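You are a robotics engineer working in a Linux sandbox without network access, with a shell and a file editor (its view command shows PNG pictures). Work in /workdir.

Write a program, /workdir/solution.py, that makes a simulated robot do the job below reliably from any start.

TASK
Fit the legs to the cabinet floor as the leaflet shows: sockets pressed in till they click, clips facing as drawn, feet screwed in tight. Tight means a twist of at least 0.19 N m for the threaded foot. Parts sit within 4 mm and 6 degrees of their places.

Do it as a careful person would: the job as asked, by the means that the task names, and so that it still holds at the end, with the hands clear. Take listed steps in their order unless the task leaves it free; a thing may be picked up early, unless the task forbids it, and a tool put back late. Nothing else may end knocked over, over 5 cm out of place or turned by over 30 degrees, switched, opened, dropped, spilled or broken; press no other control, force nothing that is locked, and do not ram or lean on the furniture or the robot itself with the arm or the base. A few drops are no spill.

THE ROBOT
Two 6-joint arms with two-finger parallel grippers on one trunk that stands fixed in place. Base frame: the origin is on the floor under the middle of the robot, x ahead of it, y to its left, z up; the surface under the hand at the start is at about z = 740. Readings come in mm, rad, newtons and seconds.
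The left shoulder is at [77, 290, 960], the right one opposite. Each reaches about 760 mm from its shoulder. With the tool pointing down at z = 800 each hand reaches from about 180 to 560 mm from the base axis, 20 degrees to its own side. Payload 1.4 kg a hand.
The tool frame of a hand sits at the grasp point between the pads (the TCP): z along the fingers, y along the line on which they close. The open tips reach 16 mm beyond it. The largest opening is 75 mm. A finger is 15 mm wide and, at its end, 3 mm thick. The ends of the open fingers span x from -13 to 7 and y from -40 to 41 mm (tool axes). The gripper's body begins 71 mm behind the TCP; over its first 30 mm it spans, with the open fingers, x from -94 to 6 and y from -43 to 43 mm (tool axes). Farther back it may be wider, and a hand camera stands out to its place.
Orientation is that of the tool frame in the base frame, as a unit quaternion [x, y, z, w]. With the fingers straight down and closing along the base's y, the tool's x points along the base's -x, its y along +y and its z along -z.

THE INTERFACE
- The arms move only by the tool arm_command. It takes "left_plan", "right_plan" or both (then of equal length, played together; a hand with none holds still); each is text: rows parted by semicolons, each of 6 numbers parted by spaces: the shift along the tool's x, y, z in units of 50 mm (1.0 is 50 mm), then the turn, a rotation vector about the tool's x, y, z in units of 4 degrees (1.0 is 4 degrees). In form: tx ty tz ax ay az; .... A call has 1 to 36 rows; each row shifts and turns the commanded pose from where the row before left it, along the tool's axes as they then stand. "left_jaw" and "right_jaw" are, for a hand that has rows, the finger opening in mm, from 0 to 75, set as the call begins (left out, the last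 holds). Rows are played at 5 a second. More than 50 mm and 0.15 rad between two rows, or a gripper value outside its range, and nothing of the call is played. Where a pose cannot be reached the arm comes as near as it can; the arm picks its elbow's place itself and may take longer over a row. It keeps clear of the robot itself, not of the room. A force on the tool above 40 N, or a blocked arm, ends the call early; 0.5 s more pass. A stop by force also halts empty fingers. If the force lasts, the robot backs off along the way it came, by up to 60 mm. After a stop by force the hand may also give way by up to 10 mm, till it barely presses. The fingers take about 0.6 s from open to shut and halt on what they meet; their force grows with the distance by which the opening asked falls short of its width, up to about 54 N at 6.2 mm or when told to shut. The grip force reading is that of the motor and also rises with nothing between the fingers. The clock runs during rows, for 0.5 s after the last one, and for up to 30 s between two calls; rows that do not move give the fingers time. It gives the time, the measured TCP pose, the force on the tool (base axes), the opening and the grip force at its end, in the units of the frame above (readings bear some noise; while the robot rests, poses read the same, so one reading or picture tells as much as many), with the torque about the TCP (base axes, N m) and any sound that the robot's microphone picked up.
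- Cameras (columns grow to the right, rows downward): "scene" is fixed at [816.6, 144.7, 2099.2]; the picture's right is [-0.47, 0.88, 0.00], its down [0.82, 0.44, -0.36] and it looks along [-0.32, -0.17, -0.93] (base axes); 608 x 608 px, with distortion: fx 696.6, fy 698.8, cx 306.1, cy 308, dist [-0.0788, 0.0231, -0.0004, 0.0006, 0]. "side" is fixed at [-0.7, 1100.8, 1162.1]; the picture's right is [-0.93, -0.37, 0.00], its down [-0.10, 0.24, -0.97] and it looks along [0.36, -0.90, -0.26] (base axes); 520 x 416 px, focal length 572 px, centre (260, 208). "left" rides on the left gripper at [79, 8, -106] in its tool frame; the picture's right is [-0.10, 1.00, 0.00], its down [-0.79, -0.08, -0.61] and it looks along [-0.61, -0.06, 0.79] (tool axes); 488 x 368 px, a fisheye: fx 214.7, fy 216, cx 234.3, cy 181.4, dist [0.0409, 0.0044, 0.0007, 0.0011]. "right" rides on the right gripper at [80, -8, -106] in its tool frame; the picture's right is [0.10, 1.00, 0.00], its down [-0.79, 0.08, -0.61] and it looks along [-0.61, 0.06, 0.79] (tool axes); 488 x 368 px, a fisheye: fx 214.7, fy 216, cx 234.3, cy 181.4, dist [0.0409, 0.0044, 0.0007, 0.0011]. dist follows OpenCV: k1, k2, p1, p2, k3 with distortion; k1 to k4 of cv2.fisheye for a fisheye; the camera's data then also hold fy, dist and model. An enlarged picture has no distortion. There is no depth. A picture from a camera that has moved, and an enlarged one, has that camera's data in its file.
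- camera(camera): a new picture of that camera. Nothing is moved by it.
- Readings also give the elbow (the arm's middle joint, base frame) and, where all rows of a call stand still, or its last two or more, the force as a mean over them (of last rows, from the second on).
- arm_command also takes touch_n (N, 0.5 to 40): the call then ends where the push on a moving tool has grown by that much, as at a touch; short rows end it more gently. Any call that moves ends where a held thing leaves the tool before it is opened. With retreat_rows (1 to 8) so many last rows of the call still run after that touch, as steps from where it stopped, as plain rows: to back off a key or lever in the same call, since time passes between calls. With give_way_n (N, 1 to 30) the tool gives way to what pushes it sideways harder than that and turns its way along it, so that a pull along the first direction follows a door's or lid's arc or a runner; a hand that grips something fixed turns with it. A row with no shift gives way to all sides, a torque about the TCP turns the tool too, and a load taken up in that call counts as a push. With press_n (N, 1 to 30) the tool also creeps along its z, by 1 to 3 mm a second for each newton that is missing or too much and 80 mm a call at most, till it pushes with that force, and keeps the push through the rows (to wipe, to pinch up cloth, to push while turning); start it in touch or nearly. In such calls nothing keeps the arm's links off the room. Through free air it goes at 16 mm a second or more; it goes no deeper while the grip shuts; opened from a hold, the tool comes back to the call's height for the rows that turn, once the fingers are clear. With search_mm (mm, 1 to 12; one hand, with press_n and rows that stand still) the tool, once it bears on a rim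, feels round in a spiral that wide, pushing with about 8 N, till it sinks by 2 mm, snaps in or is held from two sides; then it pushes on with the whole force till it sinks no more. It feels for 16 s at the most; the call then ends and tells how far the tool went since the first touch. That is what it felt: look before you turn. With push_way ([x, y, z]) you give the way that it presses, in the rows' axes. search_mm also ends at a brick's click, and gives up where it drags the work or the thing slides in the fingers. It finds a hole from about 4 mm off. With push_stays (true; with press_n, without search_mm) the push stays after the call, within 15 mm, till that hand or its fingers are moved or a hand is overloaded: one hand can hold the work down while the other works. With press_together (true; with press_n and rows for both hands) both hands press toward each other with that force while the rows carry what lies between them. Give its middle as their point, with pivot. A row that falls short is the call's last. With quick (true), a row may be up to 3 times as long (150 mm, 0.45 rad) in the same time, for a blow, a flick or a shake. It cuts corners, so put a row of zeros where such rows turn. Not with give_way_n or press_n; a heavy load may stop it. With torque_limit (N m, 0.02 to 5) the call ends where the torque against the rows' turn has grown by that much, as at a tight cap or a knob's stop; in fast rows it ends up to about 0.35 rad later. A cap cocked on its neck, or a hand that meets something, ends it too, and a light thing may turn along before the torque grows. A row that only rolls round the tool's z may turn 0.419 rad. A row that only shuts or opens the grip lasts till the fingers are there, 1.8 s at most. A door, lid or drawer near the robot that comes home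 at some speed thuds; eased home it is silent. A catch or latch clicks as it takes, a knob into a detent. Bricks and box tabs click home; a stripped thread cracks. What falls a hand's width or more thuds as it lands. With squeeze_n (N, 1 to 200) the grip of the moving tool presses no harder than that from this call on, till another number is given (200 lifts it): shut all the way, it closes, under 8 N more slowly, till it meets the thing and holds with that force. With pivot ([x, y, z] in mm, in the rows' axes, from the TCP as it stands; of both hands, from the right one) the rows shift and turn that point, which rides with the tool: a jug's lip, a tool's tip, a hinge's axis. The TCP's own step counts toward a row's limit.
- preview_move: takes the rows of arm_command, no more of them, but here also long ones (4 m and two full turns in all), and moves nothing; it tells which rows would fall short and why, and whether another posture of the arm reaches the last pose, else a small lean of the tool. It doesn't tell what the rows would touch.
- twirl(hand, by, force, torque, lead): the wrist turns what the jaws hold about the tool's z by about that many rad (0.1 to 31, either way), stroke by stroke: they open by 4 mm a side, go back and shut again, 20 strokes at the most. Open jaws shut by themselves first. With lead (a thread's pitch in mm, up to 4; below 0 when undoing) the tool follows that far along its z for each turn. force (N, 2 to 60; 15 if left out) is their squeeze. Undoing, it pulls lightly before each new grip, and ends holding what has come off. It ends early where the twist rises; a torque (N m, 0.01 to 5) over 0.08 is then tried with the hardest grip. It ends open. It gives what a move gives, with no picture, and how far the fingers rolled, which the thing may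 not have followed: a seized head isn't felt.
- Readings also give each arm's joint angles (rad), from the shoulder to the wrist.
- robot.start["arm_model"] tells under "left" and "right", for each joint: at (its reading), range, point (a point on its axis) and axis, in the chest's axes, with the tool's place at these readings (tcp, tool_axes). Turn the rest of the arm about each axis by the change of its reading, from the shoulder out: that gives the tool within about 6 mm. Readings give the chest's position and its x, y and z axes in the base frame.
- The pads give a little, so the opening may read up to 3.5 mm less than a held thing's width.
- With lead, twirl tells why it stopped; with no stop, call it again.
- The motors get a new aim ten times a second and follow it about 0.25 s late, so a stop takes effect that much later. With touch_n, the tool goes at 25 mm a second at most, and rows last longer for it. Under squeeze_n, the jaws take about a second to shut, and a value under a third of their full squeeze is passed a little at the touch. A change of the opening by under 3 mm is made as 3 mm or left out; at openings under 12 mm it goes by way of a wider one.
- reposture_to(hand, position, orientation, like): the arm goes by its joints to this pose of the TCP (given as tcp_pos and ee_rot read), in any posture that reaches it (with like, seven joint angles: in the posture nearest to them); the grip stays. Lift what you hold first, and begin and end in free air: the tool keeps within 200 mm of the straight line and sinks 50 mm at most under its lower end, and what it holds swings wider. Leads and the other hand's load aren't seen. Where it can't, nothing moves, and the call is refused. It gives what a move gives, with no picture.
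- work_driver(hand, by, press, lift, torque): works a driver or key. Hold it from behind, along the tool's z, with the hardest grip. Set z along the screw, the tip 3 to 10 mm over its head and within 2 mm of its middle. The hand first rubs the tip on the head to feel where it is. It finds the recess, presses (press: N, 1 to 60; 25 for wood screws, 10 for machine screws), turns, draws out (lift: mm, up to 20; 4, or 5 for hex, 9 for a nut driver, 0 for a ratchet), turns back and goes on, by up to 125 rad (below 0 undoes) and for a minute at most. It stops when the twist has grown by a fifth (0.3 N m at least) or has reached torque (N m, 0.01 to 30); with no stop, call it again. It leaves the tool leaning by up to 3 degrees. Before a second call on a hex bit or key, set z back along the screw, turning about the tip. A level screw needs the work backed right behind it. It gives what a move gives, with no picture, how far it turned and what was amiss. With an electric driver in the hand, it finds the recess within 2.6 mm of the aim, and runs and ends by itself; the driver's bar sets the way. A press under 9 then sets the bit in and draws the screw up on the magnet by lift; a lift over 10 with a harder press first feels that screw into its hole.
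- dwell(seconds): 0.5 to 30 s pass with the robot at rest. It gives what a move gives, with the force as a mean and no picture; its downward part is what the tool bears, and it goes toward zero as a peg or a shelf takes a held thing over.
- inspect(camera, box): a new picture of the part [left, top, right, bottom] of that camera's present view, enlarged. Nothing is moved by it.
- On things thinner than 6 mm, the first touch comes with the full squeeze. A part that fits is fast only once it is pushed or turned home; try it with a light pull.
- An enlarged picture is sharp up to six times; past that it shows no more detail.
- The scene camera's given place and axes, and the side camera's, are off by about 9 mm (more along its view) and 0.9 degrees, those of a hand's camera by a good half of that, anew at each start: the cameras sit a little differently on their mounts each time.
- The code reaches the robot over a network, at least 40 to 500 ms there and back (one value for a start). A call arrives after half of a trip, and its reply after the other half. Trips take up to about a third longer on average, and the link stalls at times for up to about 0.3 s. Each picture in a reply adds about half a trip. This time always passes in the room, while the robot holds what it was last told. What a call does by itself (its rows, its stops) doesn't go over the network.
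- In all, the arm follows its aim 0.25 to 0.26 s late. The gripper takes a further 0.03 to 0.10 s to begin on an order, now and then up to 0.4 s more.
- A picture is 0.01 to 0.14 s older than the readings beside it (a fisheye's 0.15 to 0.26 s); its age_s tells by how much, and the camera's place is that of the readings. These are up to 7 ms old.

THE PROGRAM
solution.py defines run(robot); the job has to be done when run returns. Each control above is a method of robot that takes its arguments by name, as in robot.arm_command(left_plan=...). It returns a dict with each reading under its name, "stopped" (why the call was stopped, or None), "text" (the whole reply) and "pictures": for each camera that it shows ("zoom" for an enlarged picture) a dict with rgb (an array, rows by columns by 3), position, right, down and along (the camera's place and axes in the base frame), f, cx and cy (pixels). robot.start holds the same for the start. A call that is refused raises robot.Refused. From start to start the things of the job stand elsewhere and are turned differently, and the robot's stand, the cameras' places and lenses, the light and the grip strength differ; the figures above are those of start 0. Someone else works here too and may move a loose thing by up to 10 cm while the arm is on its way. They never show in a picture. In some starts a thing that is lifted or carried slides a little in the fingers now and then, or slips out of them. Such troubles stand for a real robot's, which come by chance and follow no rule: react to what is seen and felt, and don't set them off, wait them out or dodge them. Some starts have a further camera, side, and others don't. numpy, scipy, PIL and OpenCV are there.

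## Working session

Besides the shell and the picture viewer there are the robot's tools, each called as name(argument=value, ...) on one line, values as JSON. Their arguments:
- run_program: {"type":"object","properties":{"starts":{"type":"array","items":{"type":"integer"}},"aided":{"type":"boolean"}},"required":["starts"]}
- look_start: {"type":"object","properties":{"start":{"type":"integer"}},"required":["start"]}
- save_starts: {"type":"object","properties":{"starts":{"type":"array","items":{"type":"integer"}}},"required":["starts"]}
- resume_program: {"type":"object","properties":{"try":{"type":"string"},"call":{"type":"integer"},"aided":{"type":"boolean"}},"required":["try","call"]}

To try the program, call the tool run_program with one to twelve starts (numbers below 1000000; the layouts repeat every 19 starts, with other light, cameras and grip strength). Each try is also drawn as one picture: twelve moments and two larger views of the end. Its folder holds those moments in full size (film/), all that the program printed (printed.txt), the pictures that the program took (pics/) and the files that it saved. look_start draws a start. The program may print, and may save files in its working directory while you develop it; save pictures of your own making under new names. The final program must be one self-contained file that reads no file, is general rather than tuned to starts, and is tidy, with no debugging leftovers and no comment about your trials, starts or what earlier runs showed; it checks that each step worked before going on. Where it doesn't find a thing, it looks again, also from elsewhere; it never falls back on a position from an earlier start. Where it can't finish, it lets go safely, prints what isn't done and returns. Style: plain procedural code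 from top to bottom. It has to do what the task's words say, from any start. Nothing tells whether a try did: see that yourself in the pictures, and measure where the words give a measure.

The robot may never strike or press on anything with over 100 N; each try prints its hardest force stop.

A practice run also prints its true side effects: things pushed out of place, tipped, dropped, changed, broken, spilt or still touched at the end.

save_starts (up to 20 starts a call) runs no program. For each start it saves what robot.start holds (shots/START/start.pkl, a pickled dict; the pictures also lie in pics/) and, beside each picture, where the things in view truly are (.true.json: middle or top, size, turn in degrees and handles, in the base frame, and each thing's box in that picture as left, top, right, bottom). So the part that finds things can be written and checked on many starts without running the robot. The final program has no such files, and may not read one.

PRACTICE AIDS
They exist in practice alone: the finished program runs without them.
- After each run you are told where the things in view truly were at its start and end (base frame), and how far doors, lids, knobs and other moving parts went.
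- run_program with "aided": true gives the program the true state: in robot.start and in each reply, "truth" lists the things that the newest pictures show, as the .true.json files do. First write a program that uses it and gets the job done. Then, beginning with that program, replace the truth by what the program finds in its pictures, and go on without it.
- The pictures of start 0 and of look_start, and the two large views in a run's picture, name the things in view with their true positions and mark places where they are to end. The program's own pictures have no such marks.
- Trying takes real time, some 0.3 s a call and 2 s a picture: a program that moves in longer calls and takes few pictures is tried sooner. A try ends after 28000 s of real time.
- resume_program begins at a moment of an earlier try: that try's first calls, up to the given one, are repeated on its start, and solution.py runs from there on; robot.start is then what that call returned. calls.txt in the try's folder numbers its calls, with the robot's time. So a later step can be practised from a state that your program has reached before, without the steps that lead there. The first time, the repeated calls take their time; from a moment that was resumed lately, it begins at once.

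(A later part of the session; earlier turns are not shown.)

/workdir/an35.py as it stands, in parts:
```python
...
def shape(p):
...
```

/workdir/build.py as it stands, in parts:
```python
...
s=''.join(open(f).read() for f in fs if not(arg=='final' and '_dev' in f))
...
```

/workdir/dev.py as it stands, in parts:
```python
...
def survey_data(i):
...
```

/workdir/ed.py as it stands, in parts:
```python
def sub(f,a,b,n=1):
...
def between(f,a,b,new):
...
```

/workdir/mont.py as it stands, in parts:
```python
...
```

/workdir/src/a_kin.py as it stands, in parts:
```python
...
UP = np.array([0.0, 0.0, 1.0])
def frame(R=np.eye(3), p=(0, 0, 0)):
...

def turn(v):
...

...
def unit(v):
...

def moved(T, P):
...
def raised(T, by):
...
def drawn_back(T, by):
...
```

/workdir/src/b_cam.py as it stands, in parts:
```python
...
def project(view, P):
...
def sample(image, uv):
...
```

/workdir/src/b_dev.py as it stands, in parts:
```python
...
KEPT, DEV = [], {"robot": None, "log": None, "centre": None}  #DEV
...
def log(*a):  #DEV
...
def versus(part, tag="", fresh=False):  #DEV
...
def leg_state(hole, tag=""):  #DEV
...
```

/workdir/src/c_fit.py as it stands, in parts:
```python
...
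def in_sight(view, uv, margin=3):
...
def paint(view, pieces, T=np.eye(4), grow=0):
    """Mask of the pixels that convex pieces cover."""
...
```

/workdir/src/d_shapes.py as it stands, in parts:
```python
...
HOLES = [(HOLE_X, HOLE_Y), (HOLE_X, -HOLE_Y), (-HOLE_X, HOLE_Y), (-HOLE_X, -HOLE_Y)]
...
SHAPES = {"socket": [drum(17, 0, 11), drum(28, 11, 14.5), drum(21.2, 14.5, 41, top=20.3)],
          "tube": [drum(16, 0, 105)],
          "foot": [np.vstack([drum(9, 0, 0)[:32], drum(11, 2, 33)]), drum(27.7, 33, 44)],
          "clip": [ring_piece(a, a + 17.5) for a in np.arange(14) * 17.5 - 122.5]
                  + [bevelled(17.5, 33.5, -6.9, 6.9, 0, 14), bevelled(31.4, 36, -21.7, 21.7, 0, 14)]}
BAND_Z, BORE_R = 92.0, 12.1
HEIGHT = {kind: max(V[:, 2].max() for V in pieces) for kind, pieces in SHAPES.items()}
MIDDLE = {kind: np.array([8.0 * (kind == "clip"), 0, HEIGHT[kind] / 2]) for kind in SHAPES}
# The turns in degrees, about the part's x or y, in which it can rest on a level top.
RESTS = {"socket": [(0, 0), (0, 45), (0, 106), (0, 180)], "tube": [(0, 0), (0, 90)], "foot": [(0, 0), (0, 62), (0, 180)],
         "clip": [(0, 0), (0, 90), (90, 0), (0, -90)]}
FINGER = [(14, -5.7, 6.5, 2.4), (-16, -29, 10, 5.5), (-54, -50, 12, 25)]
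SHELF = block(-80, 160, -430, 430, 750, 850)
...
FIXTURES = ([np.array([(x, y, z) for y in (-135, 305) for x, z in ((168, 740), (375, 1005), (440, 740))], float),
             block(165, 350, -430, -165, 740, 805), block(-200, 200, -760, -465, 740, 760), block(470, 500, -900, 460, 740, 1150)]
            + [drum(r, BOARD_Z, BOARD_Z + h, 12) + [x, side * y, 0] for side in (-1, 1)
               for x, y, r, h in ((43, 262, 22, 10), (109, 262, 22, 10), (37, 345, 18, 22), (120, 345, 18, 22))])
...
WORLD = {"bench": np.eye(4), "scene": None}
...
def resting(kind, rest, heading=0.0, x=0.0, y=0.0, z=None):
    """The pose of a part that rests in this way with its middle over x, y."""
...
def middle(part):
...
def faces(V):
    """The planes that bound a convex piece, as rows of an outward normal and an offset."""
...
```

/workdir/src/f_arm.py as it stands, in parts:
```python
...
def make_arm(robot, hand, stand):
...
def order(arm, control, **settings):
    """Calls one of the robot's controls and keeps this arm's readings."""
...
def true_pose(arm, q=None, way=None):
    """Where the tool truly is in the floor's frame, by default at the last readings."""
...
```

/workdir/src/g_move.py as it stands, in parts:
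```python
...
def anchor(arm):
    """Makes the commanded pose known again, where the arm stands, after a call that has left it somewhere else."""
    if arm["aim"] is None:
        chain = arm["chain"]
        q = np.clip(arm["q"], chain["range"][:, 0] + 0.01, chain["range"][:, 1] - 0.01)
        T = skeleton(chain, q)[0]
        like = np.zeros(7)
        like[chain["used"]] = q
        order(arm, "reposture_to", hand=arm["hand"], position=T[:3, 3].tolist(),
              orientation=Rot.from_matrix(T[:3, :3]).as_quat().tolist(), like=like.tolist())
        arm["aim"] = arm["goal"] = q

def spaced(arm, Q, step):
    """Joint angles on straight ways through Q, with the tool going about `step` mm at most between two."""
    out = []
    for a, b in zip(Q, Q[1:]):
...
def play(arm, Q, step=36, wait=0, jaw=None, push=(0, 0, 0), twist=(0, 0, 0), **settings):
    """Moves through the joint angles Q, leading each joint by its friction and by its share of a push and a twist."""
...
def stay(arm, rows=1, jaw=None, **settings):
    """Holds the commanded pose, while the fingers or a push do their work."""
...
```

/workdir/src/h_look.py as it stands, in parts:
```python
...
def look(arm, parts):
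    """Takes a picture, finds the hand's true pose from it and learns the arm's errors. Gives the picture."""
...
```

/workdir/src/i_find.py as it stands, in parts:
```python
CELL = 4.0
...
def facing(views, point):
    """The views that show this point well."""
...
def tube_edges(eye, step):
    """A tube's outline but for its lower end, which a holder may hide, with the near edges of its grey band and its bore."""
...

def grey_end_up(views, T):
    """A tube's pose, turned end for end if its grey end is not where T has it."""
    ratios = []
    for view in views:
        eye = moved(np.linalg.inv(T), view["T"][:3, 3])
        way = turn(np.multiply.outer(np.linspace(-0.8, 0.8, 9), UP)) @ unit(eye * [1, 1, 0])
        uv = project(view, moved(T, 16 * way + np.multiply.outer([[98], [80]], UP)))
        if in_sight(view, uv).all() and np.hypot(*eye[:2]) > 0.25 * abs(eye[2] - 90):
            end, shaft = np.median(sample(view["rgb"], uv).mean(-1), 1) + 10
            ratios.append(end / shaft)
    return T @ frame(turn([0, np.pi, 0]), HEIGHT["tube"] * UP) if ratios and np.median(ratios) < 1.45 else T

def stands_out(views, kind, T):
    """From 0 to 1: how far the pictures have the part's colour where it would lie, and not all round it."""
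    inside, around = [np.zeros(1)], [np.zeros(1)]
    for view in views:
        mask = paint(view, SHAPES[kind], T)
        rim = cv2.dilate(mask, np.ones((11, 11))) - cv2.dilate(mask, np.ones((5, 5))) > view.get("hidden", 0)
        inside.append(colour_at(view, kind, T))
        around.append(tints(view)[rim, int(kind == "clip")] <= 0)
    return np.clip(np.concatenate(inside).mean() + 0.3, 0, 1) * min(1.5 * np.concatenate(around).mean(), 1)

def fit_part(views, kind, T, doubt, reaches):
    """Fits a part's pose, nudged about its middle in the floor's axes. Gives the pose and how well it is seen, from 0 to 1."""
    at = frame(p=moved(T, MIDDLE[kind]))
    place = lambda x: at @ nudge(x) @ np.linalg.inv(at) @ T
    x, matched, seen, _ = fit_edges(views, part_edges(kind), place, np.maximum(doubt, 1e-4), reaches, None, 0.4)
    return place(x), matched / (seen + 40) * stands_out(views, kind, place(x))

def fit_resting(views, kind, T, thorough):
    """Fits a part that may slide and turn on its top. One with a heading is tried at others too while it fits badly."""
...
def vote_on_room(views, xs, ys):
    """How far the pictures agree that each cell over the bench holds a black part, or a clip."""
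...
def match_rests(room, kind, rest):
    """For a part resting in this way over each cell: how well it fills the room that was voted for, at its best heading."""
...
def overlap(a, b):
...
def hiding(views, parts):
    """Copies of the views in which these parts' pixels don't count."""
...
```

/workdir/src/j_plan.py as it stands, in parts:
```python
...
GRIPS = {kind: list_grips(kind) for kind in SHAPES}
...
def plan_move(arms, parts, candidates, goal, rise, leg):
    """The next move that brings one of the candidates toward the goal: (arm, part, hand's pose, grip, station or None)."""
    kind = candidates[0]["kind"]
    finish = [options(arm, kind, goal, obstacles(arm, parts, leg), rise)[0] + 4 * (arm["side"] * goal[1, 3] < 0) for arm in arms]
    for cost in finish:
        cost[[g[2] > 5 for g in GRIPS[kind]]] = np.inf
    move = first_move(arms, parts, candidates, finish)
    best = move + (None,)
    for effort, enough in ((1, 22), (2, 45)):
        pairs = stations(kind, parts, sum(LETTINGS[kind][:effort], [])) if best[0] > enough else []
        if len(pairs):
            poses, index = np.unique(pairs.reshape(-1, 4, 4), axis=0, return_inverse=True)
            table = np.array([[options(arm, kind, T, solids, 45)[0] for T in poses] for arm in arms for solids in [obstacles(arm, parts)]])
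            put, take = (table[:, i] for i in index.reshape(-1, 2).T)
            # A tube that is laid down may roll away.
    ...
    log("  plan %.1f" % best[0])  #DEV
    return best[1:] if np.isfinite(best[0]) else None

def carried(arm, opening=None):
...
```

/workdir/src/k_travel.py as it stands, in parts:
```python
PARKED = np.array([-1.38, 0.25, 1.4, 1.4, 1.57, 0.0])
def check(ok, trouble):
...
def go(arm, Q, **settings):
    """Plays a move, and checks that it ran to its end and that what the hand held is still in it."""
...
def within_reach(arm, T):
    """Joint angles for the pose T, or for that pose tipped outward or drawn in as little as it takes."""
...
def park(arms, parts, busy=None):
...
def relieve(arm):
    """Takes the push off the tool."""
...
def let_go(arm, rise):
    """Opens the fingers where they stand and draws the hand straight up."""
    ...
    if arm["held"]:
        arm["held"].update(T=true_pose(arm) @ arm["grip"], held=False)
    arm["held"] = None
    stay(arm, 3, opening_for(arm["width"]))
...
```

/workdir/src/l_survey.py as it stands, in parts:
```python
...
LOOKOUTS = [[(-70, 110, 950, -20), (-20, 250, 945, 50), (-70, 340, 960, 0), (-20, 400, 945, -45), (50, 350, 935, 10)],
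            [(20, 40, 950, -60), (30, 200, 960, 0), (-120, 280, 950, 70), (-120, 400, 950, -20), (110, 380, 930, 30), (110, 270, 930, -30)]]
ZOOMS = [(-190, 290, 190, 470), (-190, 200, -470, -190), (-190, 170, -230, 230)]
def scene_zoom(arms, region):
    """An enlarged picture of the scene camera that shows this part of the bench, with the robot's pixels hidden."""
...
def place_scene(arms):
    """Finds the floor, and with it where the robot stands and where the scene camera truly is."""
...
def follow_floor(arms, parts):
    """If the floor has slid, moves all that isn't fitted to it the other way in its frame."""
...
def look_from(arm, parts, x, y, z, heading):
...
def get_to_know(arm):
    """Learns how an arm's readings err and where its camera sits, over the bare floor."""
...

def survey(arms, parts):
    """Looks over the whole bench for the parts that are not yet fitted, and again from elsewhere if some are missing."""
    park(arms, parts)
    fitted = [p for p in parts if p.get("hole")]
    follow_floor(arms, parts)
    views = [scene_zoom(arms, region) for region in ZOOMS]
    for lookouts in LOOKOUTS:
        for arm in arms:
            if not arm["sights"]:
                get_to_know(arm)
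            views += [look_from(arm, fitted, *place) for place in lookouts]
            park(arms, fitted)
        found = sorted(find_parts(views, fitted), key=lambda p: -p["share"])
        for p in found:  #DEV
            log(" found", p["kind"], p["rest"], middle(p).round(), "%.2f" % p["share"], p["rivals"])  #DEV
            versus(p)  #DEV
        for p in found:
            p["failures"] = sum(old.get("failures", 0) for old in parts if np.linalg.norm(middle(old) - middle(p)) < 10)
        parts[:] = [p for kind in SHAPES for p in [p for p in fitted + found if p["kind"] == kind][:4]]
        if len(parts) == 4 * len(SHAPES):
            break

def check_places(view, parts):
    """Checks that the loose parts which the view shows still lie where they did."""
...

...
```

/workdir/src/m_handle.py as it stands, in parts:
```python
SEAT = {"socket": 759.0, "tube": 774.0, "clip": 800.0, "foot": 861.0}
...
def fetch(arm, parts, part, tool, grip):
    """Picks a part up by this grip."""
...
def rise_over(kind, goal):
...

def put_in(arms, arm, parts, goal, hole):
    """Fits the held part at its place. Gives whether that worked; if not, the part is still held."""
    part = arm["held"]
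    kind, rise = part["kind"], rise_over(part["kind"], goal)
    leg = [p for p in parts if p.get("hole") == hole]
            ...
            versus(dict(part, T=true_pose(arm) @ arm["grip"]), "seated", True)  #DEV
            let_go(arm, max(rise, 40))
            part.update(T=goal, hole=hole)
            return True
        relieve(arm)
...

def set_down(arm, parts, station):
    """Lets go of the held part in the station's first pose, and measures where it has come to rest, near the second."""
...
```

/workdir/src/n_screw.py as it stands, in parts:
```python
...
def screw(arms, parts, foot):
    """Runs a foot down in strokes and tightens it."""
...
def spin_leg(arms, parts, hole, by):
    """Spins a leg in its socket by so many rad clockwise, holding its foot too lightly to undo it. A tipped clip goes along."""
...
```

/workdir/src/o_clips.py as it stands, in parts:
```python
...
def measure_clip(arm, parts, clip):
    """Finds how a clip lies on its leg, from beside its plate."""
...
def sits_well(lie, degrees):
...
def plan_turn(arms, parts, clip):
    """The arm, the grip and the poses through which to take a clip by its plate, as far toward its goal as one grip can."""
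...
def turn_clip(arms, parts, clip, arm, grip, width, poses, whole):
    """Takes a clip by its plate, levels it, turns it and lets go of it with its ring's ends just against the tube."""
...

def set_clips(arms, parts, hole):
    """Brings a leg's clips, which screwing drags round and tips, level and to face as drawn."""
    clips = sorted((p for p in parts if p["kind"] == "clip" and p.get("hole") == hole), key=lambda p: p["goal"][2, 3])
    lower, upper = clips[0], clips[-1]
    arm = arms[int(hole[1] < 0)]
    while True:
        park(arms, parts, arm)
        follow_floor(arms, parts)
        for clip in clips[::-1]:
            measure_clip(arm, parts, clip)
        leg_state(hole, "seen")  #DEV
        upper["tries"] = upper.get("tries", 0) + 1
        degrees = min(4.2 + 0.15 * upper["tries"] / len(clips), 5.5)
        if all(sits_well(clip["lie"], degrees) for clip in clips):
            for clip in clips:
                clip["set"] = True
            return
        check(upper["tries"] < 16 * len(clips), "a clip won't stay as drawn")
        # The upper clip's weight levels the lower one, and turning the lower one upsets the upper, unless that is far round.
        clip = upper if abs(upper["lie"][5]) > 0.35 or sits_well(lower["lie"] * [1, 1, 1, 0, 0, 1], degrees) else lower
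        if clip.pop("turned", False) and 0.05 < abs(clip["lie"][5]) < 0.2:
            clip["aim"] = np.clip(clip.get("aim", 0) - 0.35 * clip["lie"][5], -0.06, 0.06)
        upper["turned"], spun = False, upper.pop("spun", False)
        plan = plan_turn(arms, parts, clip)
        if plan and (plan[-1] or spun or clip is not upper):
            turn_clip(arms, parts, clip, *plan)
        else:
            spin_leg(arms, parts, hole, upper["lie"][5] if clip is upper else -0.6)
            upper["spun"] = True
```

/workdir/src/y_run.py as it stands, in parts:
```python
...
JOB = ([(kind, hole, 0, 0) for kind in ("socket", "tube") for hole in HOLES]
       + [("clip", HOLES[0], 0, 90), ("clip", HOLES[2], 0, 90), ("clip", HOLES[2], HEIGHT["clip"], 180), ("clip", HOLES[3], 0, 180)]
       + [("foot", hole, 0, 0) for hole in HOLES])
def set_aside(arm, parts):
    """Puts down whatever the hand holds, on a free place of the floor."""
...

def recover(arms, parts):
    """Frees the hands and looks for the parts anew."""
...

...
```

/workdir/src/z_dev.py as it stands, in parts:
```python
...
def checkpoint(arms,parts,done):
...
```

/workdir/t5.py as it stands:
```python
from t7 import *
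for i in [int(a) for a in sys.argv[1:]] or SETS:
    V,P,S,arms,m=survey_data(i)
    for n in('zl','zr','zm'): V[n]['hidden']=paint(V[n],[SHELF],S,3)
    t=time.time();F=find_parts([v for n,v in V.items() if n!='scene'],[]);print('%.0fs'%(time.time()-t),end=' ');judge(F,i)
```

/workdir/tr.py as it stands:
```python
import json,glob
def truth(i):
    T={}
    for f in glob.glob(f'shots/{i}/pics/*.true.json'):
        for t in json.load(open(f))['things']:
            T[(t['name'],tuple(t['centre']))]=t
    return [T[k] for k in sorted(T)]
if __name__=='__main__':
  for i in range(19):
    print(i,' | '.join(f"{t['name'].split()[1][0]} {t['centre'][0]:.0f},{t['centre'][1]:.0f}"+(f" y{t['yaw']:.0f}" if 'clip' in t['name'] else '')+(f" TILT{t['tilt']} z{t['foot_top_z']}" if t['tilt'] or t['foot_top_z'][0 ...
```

```bash
cd /workdir; cp -r src src_old_ctx10; cat > /tmp/e1.py <<'EOF'
import sys; sys.path.insert(0,'/workdir')
from ed import *
import inspect
print(inspect.getsource(sub)); print(inspect.getsource(between))
EOF
python3 /tmp/e1.py; cat dev.py | head -40; cat lg.sh
```

```text
def sub(f,a,b,n=1):
    s=open('/workdir/src/'+f).read()
    if a not in s: print('MISSING',f,a[:70]);return
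    open('/workdir/src/'+f,'w').write(s.replace(a,b) if n==0 else s.replace(a,b,n))

def between(f,a,b,new):
    s=open('/workdir/src/'+f).read();i=s.index(a);j=s.index(b,i) if b else len(s)
    open('/workdir/src/'+f,'w').write(s[:i]+new+s[j:])

import glob,pickle,json,time
for f in sorted(glob.glob('/workdir/src/[a-w]_*.py')): exec(compile(open(f).read(),f,'exec'))
from tr import truth
from mont import mont
from scipy.optimize import least_squares
np.set_printoptions(suppress=True,precision=2,linewidth=200)
OFF={0:(100,0),1:(0,0),2:(50,-50),3:(0,0),4:(50,150),5:(50,-50),6:(100,0),7:(150,50),8:(0,0),9:(100,50),10:(50,0),11:(100,150),12:(150,50),13:(150,0),14:(0,0),15:(0,50),16:(150,150),17:(50,50),18:(0,100)}
def centre(i): return np.array([335+OFF[i%19][0],-105+OFF[i%19][1],0.])
ALL=[(x,y) for x in(-85,85) for y in(-160,160)]
def draw_fit(v,k=1):
    im=cv2.resize(v['rgb'][...,::-1],None,fx=k,fy=k,interpolation=cv2.INTER_CUBIC).copy()
    ok,uv,n,off,hgt,good=v['fit']
    for p,g in zip(uv,good): cv2.circle(im,tuple(np.round((p+0.5)*k-0.5).astype(int)),1,(0,255,0) if g else (0,0,255),-1)
    return im
def draw_fit(v,k=1,gamma=1):
    im=cv2.resize((255*(v['rgb'][...,::-1]/255.)**gamma).astype(np.uint8),None,fx=k,fy=k,interpolation=cv2.INTER_CUBIC).copy()
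    if 'hidden' in v:
        im[cv2.resize(v['hidden'],im.shape[1::-1],interpolation=0)>0,0]=110
    if 'fit' in v:
        uv,n,off,hgt=v['fit']
        for p,g in zip(uv,(hgt>0)&(abs(off)<1.2)):
            x,y=np.round((p+0.5)*k-0.5).astype(int);im[y:y+2,x:x+2]=(0,255,0) if g else (0,0,255)
    return im
def tool_of(r,h): return frame(Rot.from_quat(r[h+'_ee_rot']).as_matrix(),r[h+'_tcp_pos'])
SETS=[96,97,98,99,100,102,103,104,107,108,112,113]
HEIGHT={'socket':41,'tube':105,'foot':44,'clip':14}
def true_part(t,c):
    kind=next(k for k in SHAPES if k in t['name']);p=np.array(t['centre'])-c
    a=np.radians(t['yaw']-90)
    if kind=='clip': p=p-12*np.array([np.cos(a),np.sin(a),0])
    return {'kind':kind,'T':frame(turn(a*UP),[p[0],p[1],t['foot_top_z'][0]]),'tilt':t['tilt'],'centre':np.array(t['centre'])-c}
def survey_data(i):
    V,tr,S,arms=pickle.load(open(glob.glob(f'/workdir/runs/*_start{i}/survey.pkl')[-1],'rb'))
    given=V['scene']['T'];m=locate(V['scene'],HOLES,np.r_[[10]*3,[0.016]*3],0.03)
    for n in('zl','zr','zm'): V[n]['T']=V['scene']['T']@np.linalg.inv(given)@V[n]['T']
    return V,[true_part(t,centre(i)) for t in truth(i%19)],S,arms,m
def load_view(run,n):
    w=pickle.load(open(glob.glob(f'/workdir/runs/{run}*/views/{n}.pkl')[0],'rb'))
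    w['rgb']=cv2.imdecode(w.pop('png'),1)
    if 'hidden' in w: w['hidden']=cv2.imdecode(w['hidden'],0)
#!/bin/bash
# lg.sh run pattern [width] : compact log lines
grep -hE "$2" /workdir/runs/$1*/log.txt | sed -E 's/^#([0-9]+) t[0-9]+ c[0-9]+ +/\1 /; s/ Q \[[^]]*\]//; s/ [lr] \[[^]]*\] F/ F/; s/ f\([^)]*\)//; s/ +/ /g' | cut -c1-${3:-120}
```

```bash
cd /workdir; cat > /tmp/e1.py <<'EOF'
import sys; sys.path.insert(0,'/workdir')
from ed import *
between('i_find.py','def fit_resting','def vote_on_room','''def fit_resting(views, kind, T, thorough):
    """Fits a part that may slide and turn on its top. A thorough fit starts from other headings and places too."""
    at = frame(p=moved(T, MIDDLE[kind]))
    starts = [(0, 0)]
    if thorough and (kind == "clip") == (abs(T[2, 2]) > 0.9):
        starts += [(by, along) for by in (0, 180) for along in (-15, 15)] * (kind == "tube")
        starts += [(by, 0) for by in (25, -25, 50, -50, 75, -75, 180, 150, -150, 110, -110)]
    fits = []
    for by, along in starts:
        start = at @ frame(turn(np.radians(by) * UP), along * T[:3, 2]) @ np.linalg.inv(at) @ T
        fits.append(fit_part(views, kind, start, [5, 5, 0, 0, 0, 0.3], (8, 6, 4, 3, 3)))
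        if fits[-1][1] > 0.7:
            break
    return max(fits, key=lambda fit: fit[1])

def best_of(views, rivals, thorough):
    """The one among rival guesses at a place that fits the pictures best, set free of its rest if that fits much better."""
    shown = facing(views, middle(rivals[0]))
    for g in rivals:
        g["T"], g["share"] = fit_resting(shown, g["kind"], g["T"], thorough)
    best = dict(max(rivals, key=lambda g: g["share"]))
    T, share = fit_part(shown, best["kind"], best["T"], [5, 5, 6, 0.3, 0.3, 0.3], (12, 9, 6, 4, 3, 3))
    if share > best["share"] + 0.12 and (np.linalg.norm(T[2, :3] - best["T"][2, :3]) > 0.14 or abs(T[2, 3] - best["T"][2, 3]) > 11):
        best.update(T=T, share=share, rest=None)
    best["rivals"] = [(g["kind"], g["rest"], round(float(g["merit"]), 2), round(float(g["share"]), 2)) for g in sorted(rivals, key=lambda g: -g["share"])[:2]]  #DEV
    return dict(best, T=grey_end_up(shown, best["T"])) if best["kind"] == "tube" else best

''')
between('i_find.py','def find_parts',None,'''def guess_parts(views):
    """Rough poses of whatever may be a part on the bench, the likeliest first."""
    xs, ys = np.arange(-200, 310, CELL), np.arange(-470, 470, CELL)
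    room = vote_on_room(views, xs, ys)
    guesses = []
    for kind in SHAPES:
        for rest in RESTS[kind]:
            merit, heading = match_rests(room[..., int(kind == "clip")], kind, rest)
            merit = merit.astype(np.float32)
            for i, j in np.argwhere((merit >= cv2.dilate(merit, np.ones((7, 7)))) & (merit > 0.05)):
                guesses.append({"kind": kind, "rest": rest, "merit": merit[i, j], "at": np.array([xs[i], ys[j]]),
                                "T": resting(kind, rest, heading[i, j], xs[i], ys[j])})
    taken = [faces(moved(WORLD["bench"], V)) for V in FIXTURES[:4]]
    return sorted((g for g in guesses if min((F @ np.r_[middle(g), 1]).max() for F in taken) > 0), key=lambda g: -g["merit"])

def find_parts(views, known):
    """Finds the loose parts that the views show beside the known ones: first the plain ones, then those still wanted."""
    guesses, found, doubtful = guess_parts(views), [], []
    views = hiding(views, known)
    wanted = lambda g: sum(p["kind"] == g["kind"] for p in known + found) < 4 and not any(overlap(g, p) for p in known + found)
    guesses = [g for g in guesses if wanted(g)]
    while guesses and len(doubtful) < 50:
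        first = guesses[0]
        rivals = list({(g["kind"], g["rest"]): g for g in guesses[::-1] if np.linalg.norm(g["at"] - first["at"]) < 25
                       and (g["kind"] == "clip") == (first["kind"] == "clip")}.values())
        guesses = [g for g in guesses if not any(g is r for r in rivals)]
        best = best_of(views, rivals, False)
        if best["share"] > 0.7:
            found.append(best)
            guesses = [g for g in guesses if wanted(g)]
            views = hiding(views, [best])
        else:
            doubtful.append(rivals)
    doubtful = [[g for g in rivals if wanted(g) and g["merit"] + g["share"] > 0.3] for rivals in doubtful]
    for best in sorted((best_of(views, rivals, True) for rivals in doubtful if rivals), key=lambda g: -g["share"]):
        if best["share"] > 0.22 and wanted(best):
            found.append(best)
    return found
''')
EOF
python3 /tmp/e1.py; (time python3 t7.py 034 > /tmp/t7.out 2>&1) 2>/tmp/t7.time & (python3 t5.py > /tmp/t5.out 2>&1); wait; cat /tmp/t7.out /tmp/t5.out /tmp/t7.time
```

```text
38 16 err 0.8 1.4 share 0.72..0.89 merit 0.50
40 16 err 0.6 1.1 share 0.51..0.94 merit 0.41
43 16 err 0.6 1.4 share 0.55..0.93 merit 0.40
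47 16 err 0.6 1.7 share 0.70..0.94 merit 0.48
49 16 err 0.7 1.5 share 0.31..0.94 merit 0.42
    clip [-133. -360.  759.] e0.5 tilt 0 0 [('clip', (0, 0), 0.42, 0.31)] 0.31
51 16 err 0.7 1.1 share 0.55..0.94 merit 0.47
53 16 err 0.6 1.4 share 0.51..0.95 merit 0.32
54 16 err 0.5 1.0 share 0.67..0.94 merit 0.43
15s 96 16 err 0.7 1.4 share 0.69..0.94 merit 0.43
12s 97 16 err 0.7 1.1 share 0.51..0.94 merit 0.42
32s 98 16 err 0.7 1.7 share 0.68..0.96 merit 0.42
14s 99 16 err 0.6 1.1 share 0.64..0.94 merit 0.44
14s 100 16 err 0.7 1.1 share 0.54..0.95 merit 0.42
20s 102 16 err 0.7 1.3 share 0.53..0.95 merit 0.38
23s 103 16 err 0.7 1.4 share 0.74..0.93 merit 0.44
17s 104 16 err 0.9 1.8 share 0.67..0.92 merit 0.42
15s 107 16 err 0.8 1.6 share 0.67..0.95 merit 0.42
11s 108 16 err 0.6 1.2 share 0.66..0.93 merit 0.45
22s 112 16 err 0.7 1.0 share 0.48..0.92 merit 0.30
    tube [ 139. -284.  804.] e0.7 tilt 0 0 [('tube', (0, 0), 0.3, 0.48), ('foot', (0, 62), 0.42, 0.16)] 0.48
    MISS tube [217. 411. 756.]
    FALSE tube [201. 411. 756.] [('tube', (0, 90), 0.39, 0.51), ('tube', (0, 0), 0.26, 0.16)] 0.51
23s 113 16 err 0.7 1.2 share 0.63..0.94 merit 0.43

real	2m0.164s
user	1m50.434s
sys	0m0.369s
```

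```bash
cd /workdir; sed -n 40,80p dev.py; cat > /tmp/a.py <<'EOF'
import sys; sys.path.insert(0,'/workdir')
from t7 import *
V,P,S,arms,m=survey_data(112)
for n in('zl','zr','zm'): V[n]['hidden']=paint(V[n],[SHELF],S,3)
views=[v for n,v in V.items() if n!='scene']
F=find_parts(views,[])
f=[f for f in F if f['kind']=='tube' and abs(f['T'][2,2])<0.5][0]
print(f['T'].round(2)); print([t for t in truth(17) if 'tube' in t['name'] and t['tilt']>45])
ims=[]
for v in facing(views,middle(f)):
    im=v['rgb'][...,::-1].copy()
    P,_,_=tube_edges(moved(np.linalg.inv(f['T']),v['T'][:3,3]),3)
    uv=project(v,moved(f['T'],P)); c=uv.mean(0).astype(int)
    k=4; x0,y0=np.maximum(c-60,0)
    im=cv2.resize(im[y0:y0+120,x0:x0+120],None,fx=k,fy=k,interpolation=cv2.INTER_CUBIC)
    for p in uv: cv2.circle(im,tuple(((p-[x0,y0]+0.5)*k).astype(int)),1,(0,255,0),-1)
    o=np.zeros((480,480,3),np.uint8);o[:im.shape[0],:im.shape[1]]=im;ims.append(o)
print(len(ims));cv2.imwrite('/workdir/v/m.png',np.hstack(ims[:4]))
EOF
python3 /tmp/a.py
```

```text
    if 'hidden' in w: w['hidden']=cv2.imdecode(w['hidden'],0)
    return w
def load_ck(run,n): return pickle.load(open(glob.glob(f'/workdir/runs/{run}*/ck{n}.pkl')[0],'rb'))
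def draw_parts(v,parts,k=1,gamma=0.8):
    v=dict(v);v.pop('fit',0);im=draw_fit(v,k,gamma)
    for p in parts:
        P=outline([moved(p['T'],V) for V in SHAPES[p['kind']]],v['T'][:3,3],0,2)[0]
        P=P[(P-v['T'][:3,3])@v['T'][:3,2]>0]
        for x,y in np.round((project(v,P)+0.5)*k-0.5).astype(int):
            if 0<=x<im.shape[1] and 0<=y<im.shape[0]: im[y,x]=(0,255,0)
    return im
def tile(ims,cols,out='/workdir/v/m.png'):
    h,w=max(i.shape[0] for i in ims),max(i.shape[1] for i in ims);rows=-(-len(ims)//cols)
    M=np.zeros((rows*h,cols*w,3),np.uint8)
    for k,i in enumerate(ims): M[k//cols*h:k//cols*h+i.shape[0],k%cols*w:k%cols*w+i.shape[1]]=i
    cv2.imwrite(out,M)
[[ -0.    -0.02  -1.   253.9 ]
 [ -0.     1.    -0.02 411.54]
 [  1.    -0.    -0.   756.  ]
 [  0.     0.     0.     1.  ]]
[{'name': 'leg tube', 'centre': [602.0, 356.0, 756.0], 'size': [32.0, 32.0, 105.0], 'yaw': 91.0, 'tilt': 90, 'foot_top_z': [733.0, 778.0]}]
3
```

View /workdir/v/m.png

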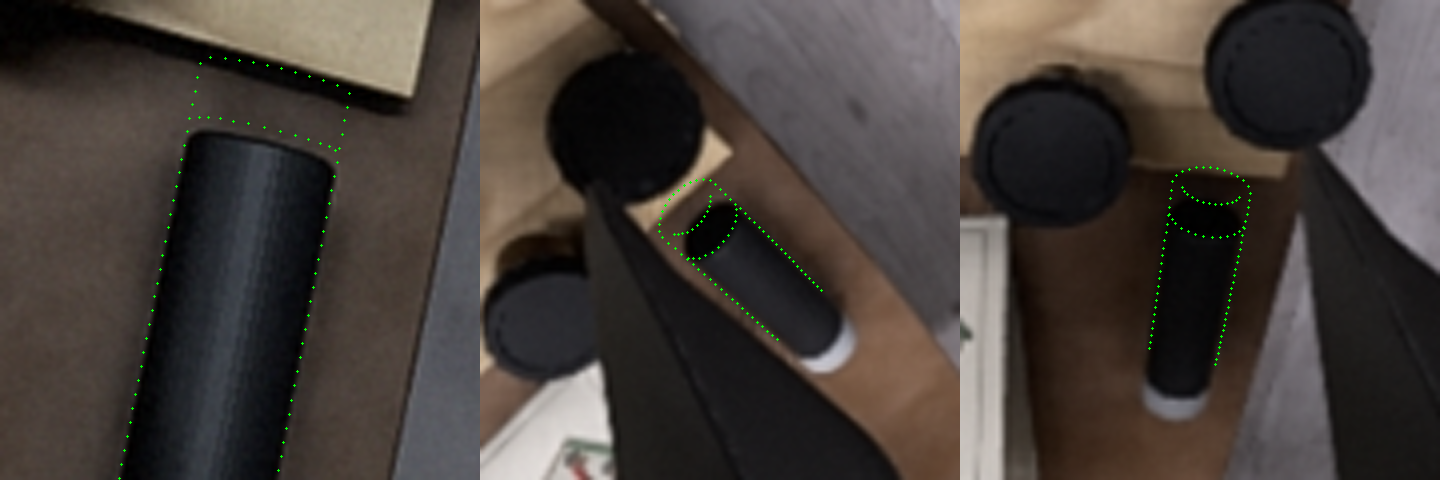

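```bash
cd /workdir; cat > /tmp/e1.py <<'EOF'
import sys; sys.path.insert(0,'/workdir')
from ed import *
between('i_find.py','def grey_end_up','def stands_out','''def grey_end_up(views, T):
    """A tube's pose, turned end for end if T has its grey band on the black end, or on the bare top beyond that."""
    contrasts = []
    for view in views:
        eye = moved(np.linalg.inv(T), view["T"][:3, 3])
        way = turn(np.multiply.outer(np.linspace(-0.8, 0.8, 9), UP)) @ unit(eye * [1, 1, 0])
        aside = np.broadcast_to(24 * np.cross(UP, way[4]), way.shape)
        uv = project(view, moved(T, np.array([16 * way, 16 * way, aside, -aside]) + np.multiply.outer([[98], [80], [98], [98]], UP)))
        if in_sight(view, uv[:2]).all() and np.hypot(*eye[:2]) > 0.25 * abs(eye[2] - 90):
            band, shaft, *beside = np.log(np.median(sample(view["rgb"], uv), 1) + 10)
            contrasts.append([np.mean(band - shaft), np.abs(beside - band).max(1).min()])
    to_shaft, to_top = np.median(contrasts, 0) if contrasts else (1, 1)
    if to_shaft < 0.37 or to_top < 0.2 and abs(T[2, 2]) < 0.5:
        return T @ frame(turn([0, np.pi, 0]), (HEIGHT["tube"] if to_shaft < 0.37 else BAND_Z) * UP)
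    return T

''')
sub('i_find.py','''    to_shaft, to_top = np.median(contrasts, 0) if contrasts else (1, 1)
''','''    to_shaft, to_top = np.median(contrasts, 0) if contrasts else (1, 1)
    if abs(T[2, 2]) < 0.9: log("  band", np.round(contrasts, 2).tolist())  #DEV
''')
between('l_survey.py','def survey','def check_places','''def survey(arms, parts):
    """Looks over the whole bench for the parts that are not yet fitted, and again from elsewhere if some are in doubt."""
    fitted = [p for p in parts if p.get("hole")]
    follow_floor(arms, parts)
    views = [scene_zoom(arms, region) for region in ZOOMS]
    shift = np.random.uniform(-1, 1, 4) * [25, 25, 0, 15] * bool(parts)
    for lookouts in LOOKOUTS:
        for arm in arms:
            if not arm["sights"]:
                get_to_know(arm)
            views += [look_from(arm, fitted, *(place + shift)) for place in lookouts]
            park(arms, fitted)
        found = find_parts(views, fitted)
        for p in found:  #DEV
            log(" found", p["kind"], p["rest"], middle(p).round(), "%.2f" % p["share"], p["rivals"])  #DEV
            versus(p)  #DEV
        for p in found:
            p["failures"] = sum(old.get("failures", 0) for old in parts if np.linalg.norm(middle(old) - middle(p)) < 10)
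        if len(fitted + found) == len(JOB) and min(p["share"] for p in found) > 0.45:
            break
    parts[:] = fitted + found

''')
sub('g_move.py','''        order(arm, "reposture_to", hand=arm["hand"], position=T[:3, 3].tolist(),
              orientation=Rot.from_matrix(T[:3, :3]).as_quat().tolist(), like=like.tolist())
''','''        try:
            order(arm, "reposture_to", hand=arm["hand"], position=T[:3, 3].tolist(),
                  orientation=Rot.from_matrix(T[:3, :3]).as_quat().tolist(), like=like.tolist())
        except arm["robot"].Refused as why:
            print("The arm goes on from where it stands:", why)
            log("REFUSED", why)  #DEV
''')
sub('m_handle.py','''def put_in(arms, arm, parts, goal, hole):
    """Fits the held part at its place. Gives whether that worked; if not, the part is still held."""
    part = arm["held"]
''','''def put_in(arms, arm, parts, goal, step):
    """Fits the held part at its place. Gives whether that worked; if not, the part is still held."""
    part, hole = arm["held"], step[1]
''')
sub('m_handle.py','''            let_go(arm, max(rise, 40))
            part.update(T=goal, hole=hole)
''','''            part.update(step=step, hole=hole, goal=goal)
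            let_go(arm, max(rise, 40))
''')
sub('k_travel.py','''        arm["held"].update(T=true_pose(arm) @ arm["grip"], held=False)
''','''        arm["held"].update(T=arm["held"].get("goal", true_pose(arm) @ arm["grip"]), held=False)
''')
between('y_run.py','def recover',None,'''def free_hands(arms, parts):
    """Puts down or lets go of what the hands hold, and parks the arms."""
    for arm in arms:
        if np.abs(arm["q"] - PARKED).max() > 0.2:
            relieve(arm)
            if arm["held"] and arm["held"].get("hole"):
                let_go(arm, 40)
            elif arm["held"]:
                go(arm, [within_reach(arm, raised(true_pose(arm), 30))], step=12)
                set_aside(arm, parts)
            elif true_pose(arm)[2, 3] < 925:
                stay(arm, 3, max(arm["jaw"], min(arm["width"] + 11, 75)))
                go(arm, [within_reach(arm, drawn_back(true_pose(arm), 35))], step=12)
    park(arms, parts)

def do_step(arms, parts, step):
    """Makes the next move toward one step of the job. Gives whether the step is done."""
    kind, hole, height, heading = step
    goal = frame(turn(np.radians(heading) * UP), [*hole, SEAT[kind] + height])
    loose = [p for p in parts if p["kind"] == kind and not p.get("hole")]
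    check(loose, "no loose %s is found" % kind)
    move = plan_move(arms, parts, loose, goal, rise_over(kind, goal), [p for p in parts if p.get("hole") == hole])
    check(move, "no hand can get at a %s" % kind)
    arm, part, tool, grip, station = move
    log("MOVE", step, arm["hand"], middle(part).round(), "pitch %.0f" % np.degrees(np.arccos(min(1, -tool[2, 2]))), "w", GRIPS[kind][grip][1], "" if station is None else station[0][:3, 2:].T.round(2).tolist())  #DEV
    park(arms, parts, arm)
    fetch(arm, parts, part, tool, grip)
    if station is not None:
        set_down(arm, parts, station)
    elif put_in(arms, arm, parts, goal, step):
        look(arm, parts)
        versus(part, "DONE")  #DEV
    else:
        log("FAILED to put in")  #DEV
        set_aside(arm, parts)
    return "step" in part

def open_steps(parts):
    return [step for step in JOB if not any(p.get("step") == step for p in parts)]

def loose_feet(parts):
    return [p for p in parts if p["kind"] == "foot" and p.get("hole") and not p.get("tight")]

def stray_clips(parts):
    return [p for p in parts if p["kind"] == "clip" and p.get("hole") and not p.get("set")]

def left_to_do(parts):
    leg = lambda hole: "the %s %s leg" % ("far" if hole[0] > 0 else "near", "left" if hole[1] > 0 else "right")
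    return (["fitting a %s to %s" % (kind, leg(hole)) for kind, hole, _, _ in open_steps(parts)]
            + ["tightening the foot of " + leg(p["hole"]) for p in loose_feet(parts)]
            + ["setting a clip straight on " + leg(p["hole"]) for p in stray_clips(parts)])

def work(arms, parts):
    """Goes through the job. After a setback it frees the hands and looks for the loose parts anew."""
    setbacks, moves, upset = 0, 0, not parts
    while left_to_do(parts) and setbacks < 8 and moves < 12:
        try:
            if upset:
                free_hands(arms, parts)
                if WORLD["scene"] is None:
                    place_scene(arms)
                if open_steps(parts):
                    survey(arms, parts)
                upset = False
            checkpoint(arms, parts, 16 - len(open_steps(parts)) + sum("tight" in p or "set" in p for p in parts))  #DEV
            moves += 1
            follow_floor(arms, parts)
            if open_steps(parts):
                if not do_step(arms, parts, open_steps(parts)[0]):
                    continue
            elif loose_feet(parts):
                screw(arms, parts, loose_feet(parts)[0])
            else:
                set_clips(arms, parts, min(stray_clips(parts), key=lambda p: p.get("rounds", 0))["hole"])
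            setbacks = moves = 0
        except (RuntimeError, ValueError, arms[0]["robot"].Refused) as trouble:
            print("Setback:", trouble)
            log("SETBACK", trouble, "" if isinstance(trouble, RuntimeError) else __import__("traceback").format_exc())  #DEV
            upset, setbacks = True, setbacks + 1

def run(robot):
    arms, parts = [make_arm(robot, hand, np.eye(4)) for hand in ("left", "right")], []
    for arm in arms:
        play(arm, [PARKED], jaw=75)
    work(arms, parts)
    for _ in range(3):
        try:
            free_hands(arms, parts)
            break
        except (RuntimeError, ValueError, robot.Refused) as trouble:
            print("Setback:", trouble)
    print("Not done: %s." % ", ".join(left_to_do(parts)) if left_to_do(parts) else "Done.")
    for hole in HOLES: leg_state(hole, "end")  #DEV
''')
between('o_clips.py','def set_clips',None,'''def set_clips(arms, parts, hole):
    """Brings a leg's clips, which screwing drags round and tips, level and to face as drawn."""
    clips = sorted((p for p in parts if p["kind"] == "clip" and p.get("hole") == hole), key=lambda p: p["goal"][2, 3])
    lower, upper = clips[0], clips[-1]
    arm = arms[int(hole[1] < 0)]
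    for clip in clips:
        clip["rounds"] = clip.get("rounds", 0) + 1
    for _ in range(8 * len(clips)):
        park(arms, parts, arm)
        follow_floor(arms, parts)
        for clip in clips[::-1]:
            measure_clip(arm, parts, clip)
        leg_state(hole, "seen")  #DEV
        upper["tries"] = upper.get("tries", 0) + 1
        degrees = min(4.2 + 0.15 * upper["tries"] / len(clips), 5.5)
        if all(sits_well(clip["lie"], degrees) for clip in clips):
            for clip in clips:
                clip["set"] = True
            return
        # The upper clip's weight levels the lower one, and turning the lower one upsets the upper, unless that is far round.
        clip = upper if abs(upper["lie"][5]) > 0.35 or sits_well(lower["lie"] * [1, 1, 1, 0, 0, 1], degrees) else lower
        if clip.pop("turned", False) and 0.05 < abs(clip["lie"][5]) < 0.2:
            clip["aim"] = np.clip(clip.get("aim", 0) - 0.35 * clip["lie"][5], -0.06, 0.06)
        upper["turned"], spun = False, upper.pop("spun", False)
        plan = plan_turn(arms, parts, clip)
        if plan and (plan[-1] or spun or clip is not upper):
            turn_clip(arms, parts, clip, *plan)
        else:
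            spin_leg(arms, parts, hole, upper["lie"][5] if clip is upper else -0.6)
            upper["spun"] = True
    check(False, "a clip doesn't stay as drawn")
''')
EOF
python3 /tmp/e1.py; python3 t5.py 112 98; python3 build.py; echo '{"until":99,"tmax":4200,"vary":1}' > dev.json; rm -f STOP; df -h /workdir | tail -1; du -sh runs
```

```text
  band [[1.29, 0.78], [1.57, 0.91]]
  band [[-0.29, 0.13], [-0.0, 0.41], [-0.01, 0.81], [0.01, 0.22]]
  band [[0.0, 0.07], [-0.2, 0.15], [-0.09, 0.08], [-0.02, 0.25]]
  band [[0.14, 0.06], [0.06, 0.04]]
  band [[0.07, 0.17], [-0.01, 0.04], [-0.02, 0.12]]
  band [[0.22, 0.17], [-1.19, 1.9], [-0.44, 1.15]]
  band [[0.05, 0.11], [0.04, 0.0], [-0.08, 0.29], [0.03, 0.23]]
  band [[0.06, 0.1], [0.01, 0.19], [0.2, 0.48], [0.0, 0.26]]
  band [[0.13, 0.11], [0.04, 0.18], [-0.09, 0.45], [-0.0, 0.14]]
  band [[0.03, 0.22], [0.01, 0.03], [0.0, 0.14], [-0.1, 0.31]]
  band [[-0.39, 0.19], [0.92, 0.17], [0.6, 0.09]]
  band [[-0.01, 0.45], [0.05, 1.12], [0.28, 0.74]]
  band [[-0.01, 0.59], [0.38, 0.82], [-0.11, 0.52]]
  band [[-0.01, 0.07], [-0.01, 0.08]]
  band [[-0.25, 0.8], [0.14, 0.91]]
  band []
  band [[1.35, 0.43], [0.15, 0.25], [0.55, 0.85], [-0.1, 0.07], [0.08, 0.54]]
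  band [[0.04, 0.13], [-0.0, 0.05], [-0.03, 0.13]]
  band [[0.02, 0.22], [-0.01, 0.07], [0.04, 0.06]]
  band [[-0.25, 0.8], [0.14, 0.91]]
  band [[-0.01, 0.23], [-0.01, 0.04], [0.07, 0.07]]
  band [[0.1, 0.66], [-0.06, 0.31]]
  band [[0.08, 0.71], [-0.05, 0.3]]
  band [[0.05, 0.12], [0.04, 0.01], [-0.09, 0.3], [0.03, 0.23]]
  band [[0.11, 0.32], [0.74, 0.15]]
  band [[0.01, 0.83], [0.4, 0.53], [0.0, 0.76]]
  band [[0.01, 0.49], [0.27, 0.98], [-0.13, 0.51]]
20s 112 16 err 0.7 1.0 share 0.48..0.92 merit 0.30
    tube [ 139. -284.  804.] e0.7 tilt 0 0 [('tube', (0, 0), 0.3, 0.48), ('foot', (0, 62), 0.42, 0.16)] 0.48
    MISS tube [217. 411. 756.]
    FALSE tube [201. 411. 756.] [('tube', (0, 90), 0.39, 0.51), ('tube', (0, 0), 0.26, 0.16)] 0.51
  band [[-0.01, 0.05], [-0.04, 0.01], [0.0, 0.07], [-0.03, 0.02], [-0.02, 0.03]]
  band [[0.03, 0.04], [-0.02, 0.08], [-0.01, 0.05], [-0.04, 0.03], [-0.03, 0.05]]
  band [[0.03, 0.02], [0.05, 0.05], [0.03, 0.04], [-0.03, 0.04], [-0.03, 0.04]]
  band [[0.0, 0.01], [0.0, 0.02], [0.02, 0.03], [-0.03, 0.06], [-0.01, 0.03]]
  band [[0.04, 0.02], [0.08, 0.01], [-0.05, 0.05], [-0.04, 0.07]]
  band [[0.06, 0.01], [0.1, 0.03], [-0.05, 0.05], [-0.07, 0.06]]
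  band [[0.04, 0.02], [-0.04, 0.05], [-0.01, 0.04]]
  band [[-0.02, 0.03], [-0.03, 0.05], [-0.03, 0.02], [0.05, 0.08]]
  band [[-0.05, 0.04], [0.08, 0.16], [0.02, 0.03]]
  band [[-0.05, 0.01], [0.09, 0.19], [0.01, 0.03]]
  band [[-0.03, 0.03], [0.1, 1.56]]
  band [[-0.04, 0.13], [0.0, 0.09]]
  band [[-0.18, 0.43], [-0.09, 0.15]]
  band [[0.03, 0.26], [0.05, 0.15]]
  band [[0.01, 0.14], [0.01, 0.02], [0.02, 0.16], [-0.1, 0.08]]
  band [[-1.95, 0.09]]
  band [[-0.19, 1.14], [-0.01, 1.52], [-0.24, 1.14]]
  band [[-0.0, 0.14], [0.01, 0.16], [0.08, 0.11]]
  band [[1.49, 0.11], [0.18, 0.55], [0.37, 0.26]]
  band [[0.06, 0.18], [0.13, 0.25], [0.0, 0.21]]
  band [[0.12, 0.57]]
  band []
  band [[0.02, 0.12], [0.02, 0.19]]
  band [[-0.01, 0.09], [0.01, 0.09]]
  band [[0.02, 0.1], [0.04, 0.02], [0.02, 0.03]]
  band [[0.01, 0.05], [0.04, 0.03], [0.04, 0.03]]
  band [[-0.0, 0.03], [0.01, 0.03], [0.03, 0.05], [-0.03, 0.05], [-0.01, 0.05]]
  band [[-0.0, 0.02], [0.02, 0.06], [-0.02, 0.05], [-0.01, 0.03]]
  band [[-0.05, 0.01], [-0.03, 0.01], [0.03, 0.05], [0.09, 0.04]]
  band [[-0.0, 0.07], [0.01, 0.05], [-0.02, 0.08], [-0.02, 0.02], [0.03, 0.03]]
  band [[-0.09, 0.08], [0.03, 0.07], [0.05, 0.04], [0.06, 0.06], [0.02, 0.04]]
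  band [[0.07, 0.01], [0.1, 0.03], [-0.05, 0.05], [-0.07, 0.06]]
  band [[0.03, 0.03], [-0.08, 0.06], [-0.02, 0.03], [-0.0, 0.03]]
  band [[0.01, 0.02], [-0.04, 0.04], [-0.03, 0.04], [0.1, 0.1]]
  band [[-0.05, 0.06], [0.07, 0.03], [-0.0, 0.04]]
  band [[-0.09, 0.1], [0.0, 0.01]]
  band [[0.04, 0.11], [-0.02, 0.01], [0.49, 1.19]]
  band [[0.05, 0.16]]
  band [[0.06, 0.28], [-0.03, 0.15]]
  band [[0.26, 0.37]]
  band [[0.0, 0.16], [0.01, 0.03], [-0.07, 0.17]]
  band [[-0.05, 0.02], [0.01, 0.17]]
  band [[-0.04, 1.12], [-0.27, 0.91], [-1.13, 1.02]]
  band [[-0.08, 0.32]]
  band [[-0.01, 0.16], [0.0, 0.04], [0.13, 0.32]]
  band [[2.38, 0.13], [-0.13, 0.7], [2.17, 0.21]]
  band [[-0.0, 0.4]]
27s 98 16 err 0.7 1.7 share 0.68..0.96 merit 0.42
1956 lines
/dev/vda        252G  4.0G   78G   5% /
2.4G	runs
```

```bash
cd /workdir; cat > /tmp/e1.py <<'EOF'
import sys; sys.path.insert(0,'/workdir')
from ed import *
between('i_find.py','def grey_end_up','def stands_out','''def band_shows(views, T):
    """Whether a tube's grey band is where T has it, rather than its black end or the bare top beyond that."""
    contrasts = []
    for view in views:
        eye = moved(np.linalg.inv(T), view["T"][:3, 3])
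        way = turn(np.multiply.outer(np.linspace(-0.8, 0.8, 9), UP)) @ unit(eye * [1, 1, 0])
        aside = np.broadcast_to(24 * np.cross(UP, way[4]), way.shape)
        uv = project(view, moved(T, np.array([16 * way, 16 * way, aside, -aside]) + np.multiply.outer([[98], [80], [98], [98]], UP)))
        if in_sight(view, uv[:2]).all() and np.hypot(*eye[:2]) > 0.25 * abs(eye[2] - 90):
            band, shaft, *beside = np.log(np.median(sample(view["rgb"], uv), 1) + 10)
            contrasts.append([np.mean(band - shaft), np.abs(beside - band).max(1).min()])
    to_shaft, to_top = np.median(contrasts, 0) if contrasts else (1, 1)
    return to_shaft > 0.5 and (to_top > 0.2 or abs(T[2, 2]) > 0.5)

''')
sub('i_find.py','''    return place(x), matched / (seen + 40) * stands_out(views, kind, place(x))
''','''    share = matched / (seen + 40) * stands_out(views, kind, place(x))
    return place(x), share if kind != "tube" or band_shows(views, place(x)) else 0.55 * share
''')
sub('i_find.py','''    return dict(best, T=grey_end_up(shown, best["T"])) if best["kind"] == "tube" else best
''','''    return best
''')
sub('d_shapes.py','"tube": [(0, 0), (0, 90)], "foot": [(0, 0), (0, 62), (0, 180)],\n         "clip"','"tube": [(0, 0), (0, 90), (0, 180)],\n         "foot": [(0, 0), (0, 62), (0, 180)], "clip"')
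EOF
python3 /tmp/e1.py; grep -n "grey_end_up" src/*; (python3 t7.py 034 > /tmp/t7.out 2>&1) & (python3 t5.py > /tmp/t5.out 2>&1); wait; cat /tmp/t7.out /tmp/t5.out; python3 build.py
```

```text
38 16 err 0.8 1.4 share 0.72..0.89 merit 0.50
40 16 err 0.6 1.1 share 0.53..0.94 merit 0.41
    tube [-96. 434. 804.] e0.7 tilt 0 180 [('tube', (0, 180), 0.41, 0.53), ('tube', (0, 0), 0.41, 0.51)] 0.53
43 16 err 0.6 1.4 share 0.55..0.93 merit 0.40
47 16 err 0.6 1.7 share 0.70..0.94 merit 0.48
49 16 err 0.7 1.5 share 0.31..0.94 merit 0.42
    clip [-133. -360.  759.] e0.5 tilt 0 0 [('clip', (0, 0), 0.42, 0.31)] 0.31
51 16 err 0.7 1.1 share 0.55..0.94 merit 0.47
53 16 err 0.6 1.4 share 0.51..0.95 merit 0.32
54 16 err 0.5 1.0 share 0.67..0.94 merit 0.43
15s 96 16 err 0.7 1.4 share 0.69..0.94 merit 0.43
11s 97 16 err 0.7 1.4 share 0.51..0.94 merit 0.42
    tube [109. 262. 804.] e1.4 tilt 0 180 [('tube', (0, 180), 0.6, 0.72), ('tube', (0, 0), 0.6, 0.71)] 0.72
29s 98 16 err 0.7 1.7 share 0.68..0.96 merit 0.42
13s 99 16 err 0.6 0.9 share 0.69..0.94 merit 0.44
    tube [-123.  335.  804.] e0.9 tilt 0 180 [('tube', (0, 180), 0.56, 0.73), ('tube', (0, 0), 0.56, 0.66)] 0.73
13s 100 16 err 0.7 1.1 share 0.54..0.95 merit 0.42
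15s 102 16 err 0.7 1.3 share 0.53..0.95 merit 0.38
19s 103 16 err 0.7 1.4 share 0.74..0.93 merit 0.44
15s 104 16 err 0.9 1.8 share 0.67..0.92 merit 0.42
13s 107 16 err 0.8 1.6 share 0.67..0.95 merit 0.42
11s 108 16 err 0.6 1.2 share 0.66..0.93 merit 0.45
24s 112 16 err 0.7 1.0 share 0.48..0.92 merit 0.30
    tube [ 139. -284.  804.] e0.7 tilt 0 0 [('tube', (0, 0), 0.3, 0.48), ('tube', (0, 180), 0.3, 0.24)] 0.48
    MISS tube [217. 411. 756.]
    FALSE tube [173. 404. 786.] [('tube', (0, 180), 0.26, 0.26), ('foot', (0, 62), 0.44, 0.17)] 0.5
28s 113 16 err 0.7 1.2 share 0.63..0.94 merit 0.43
1954 lines
```

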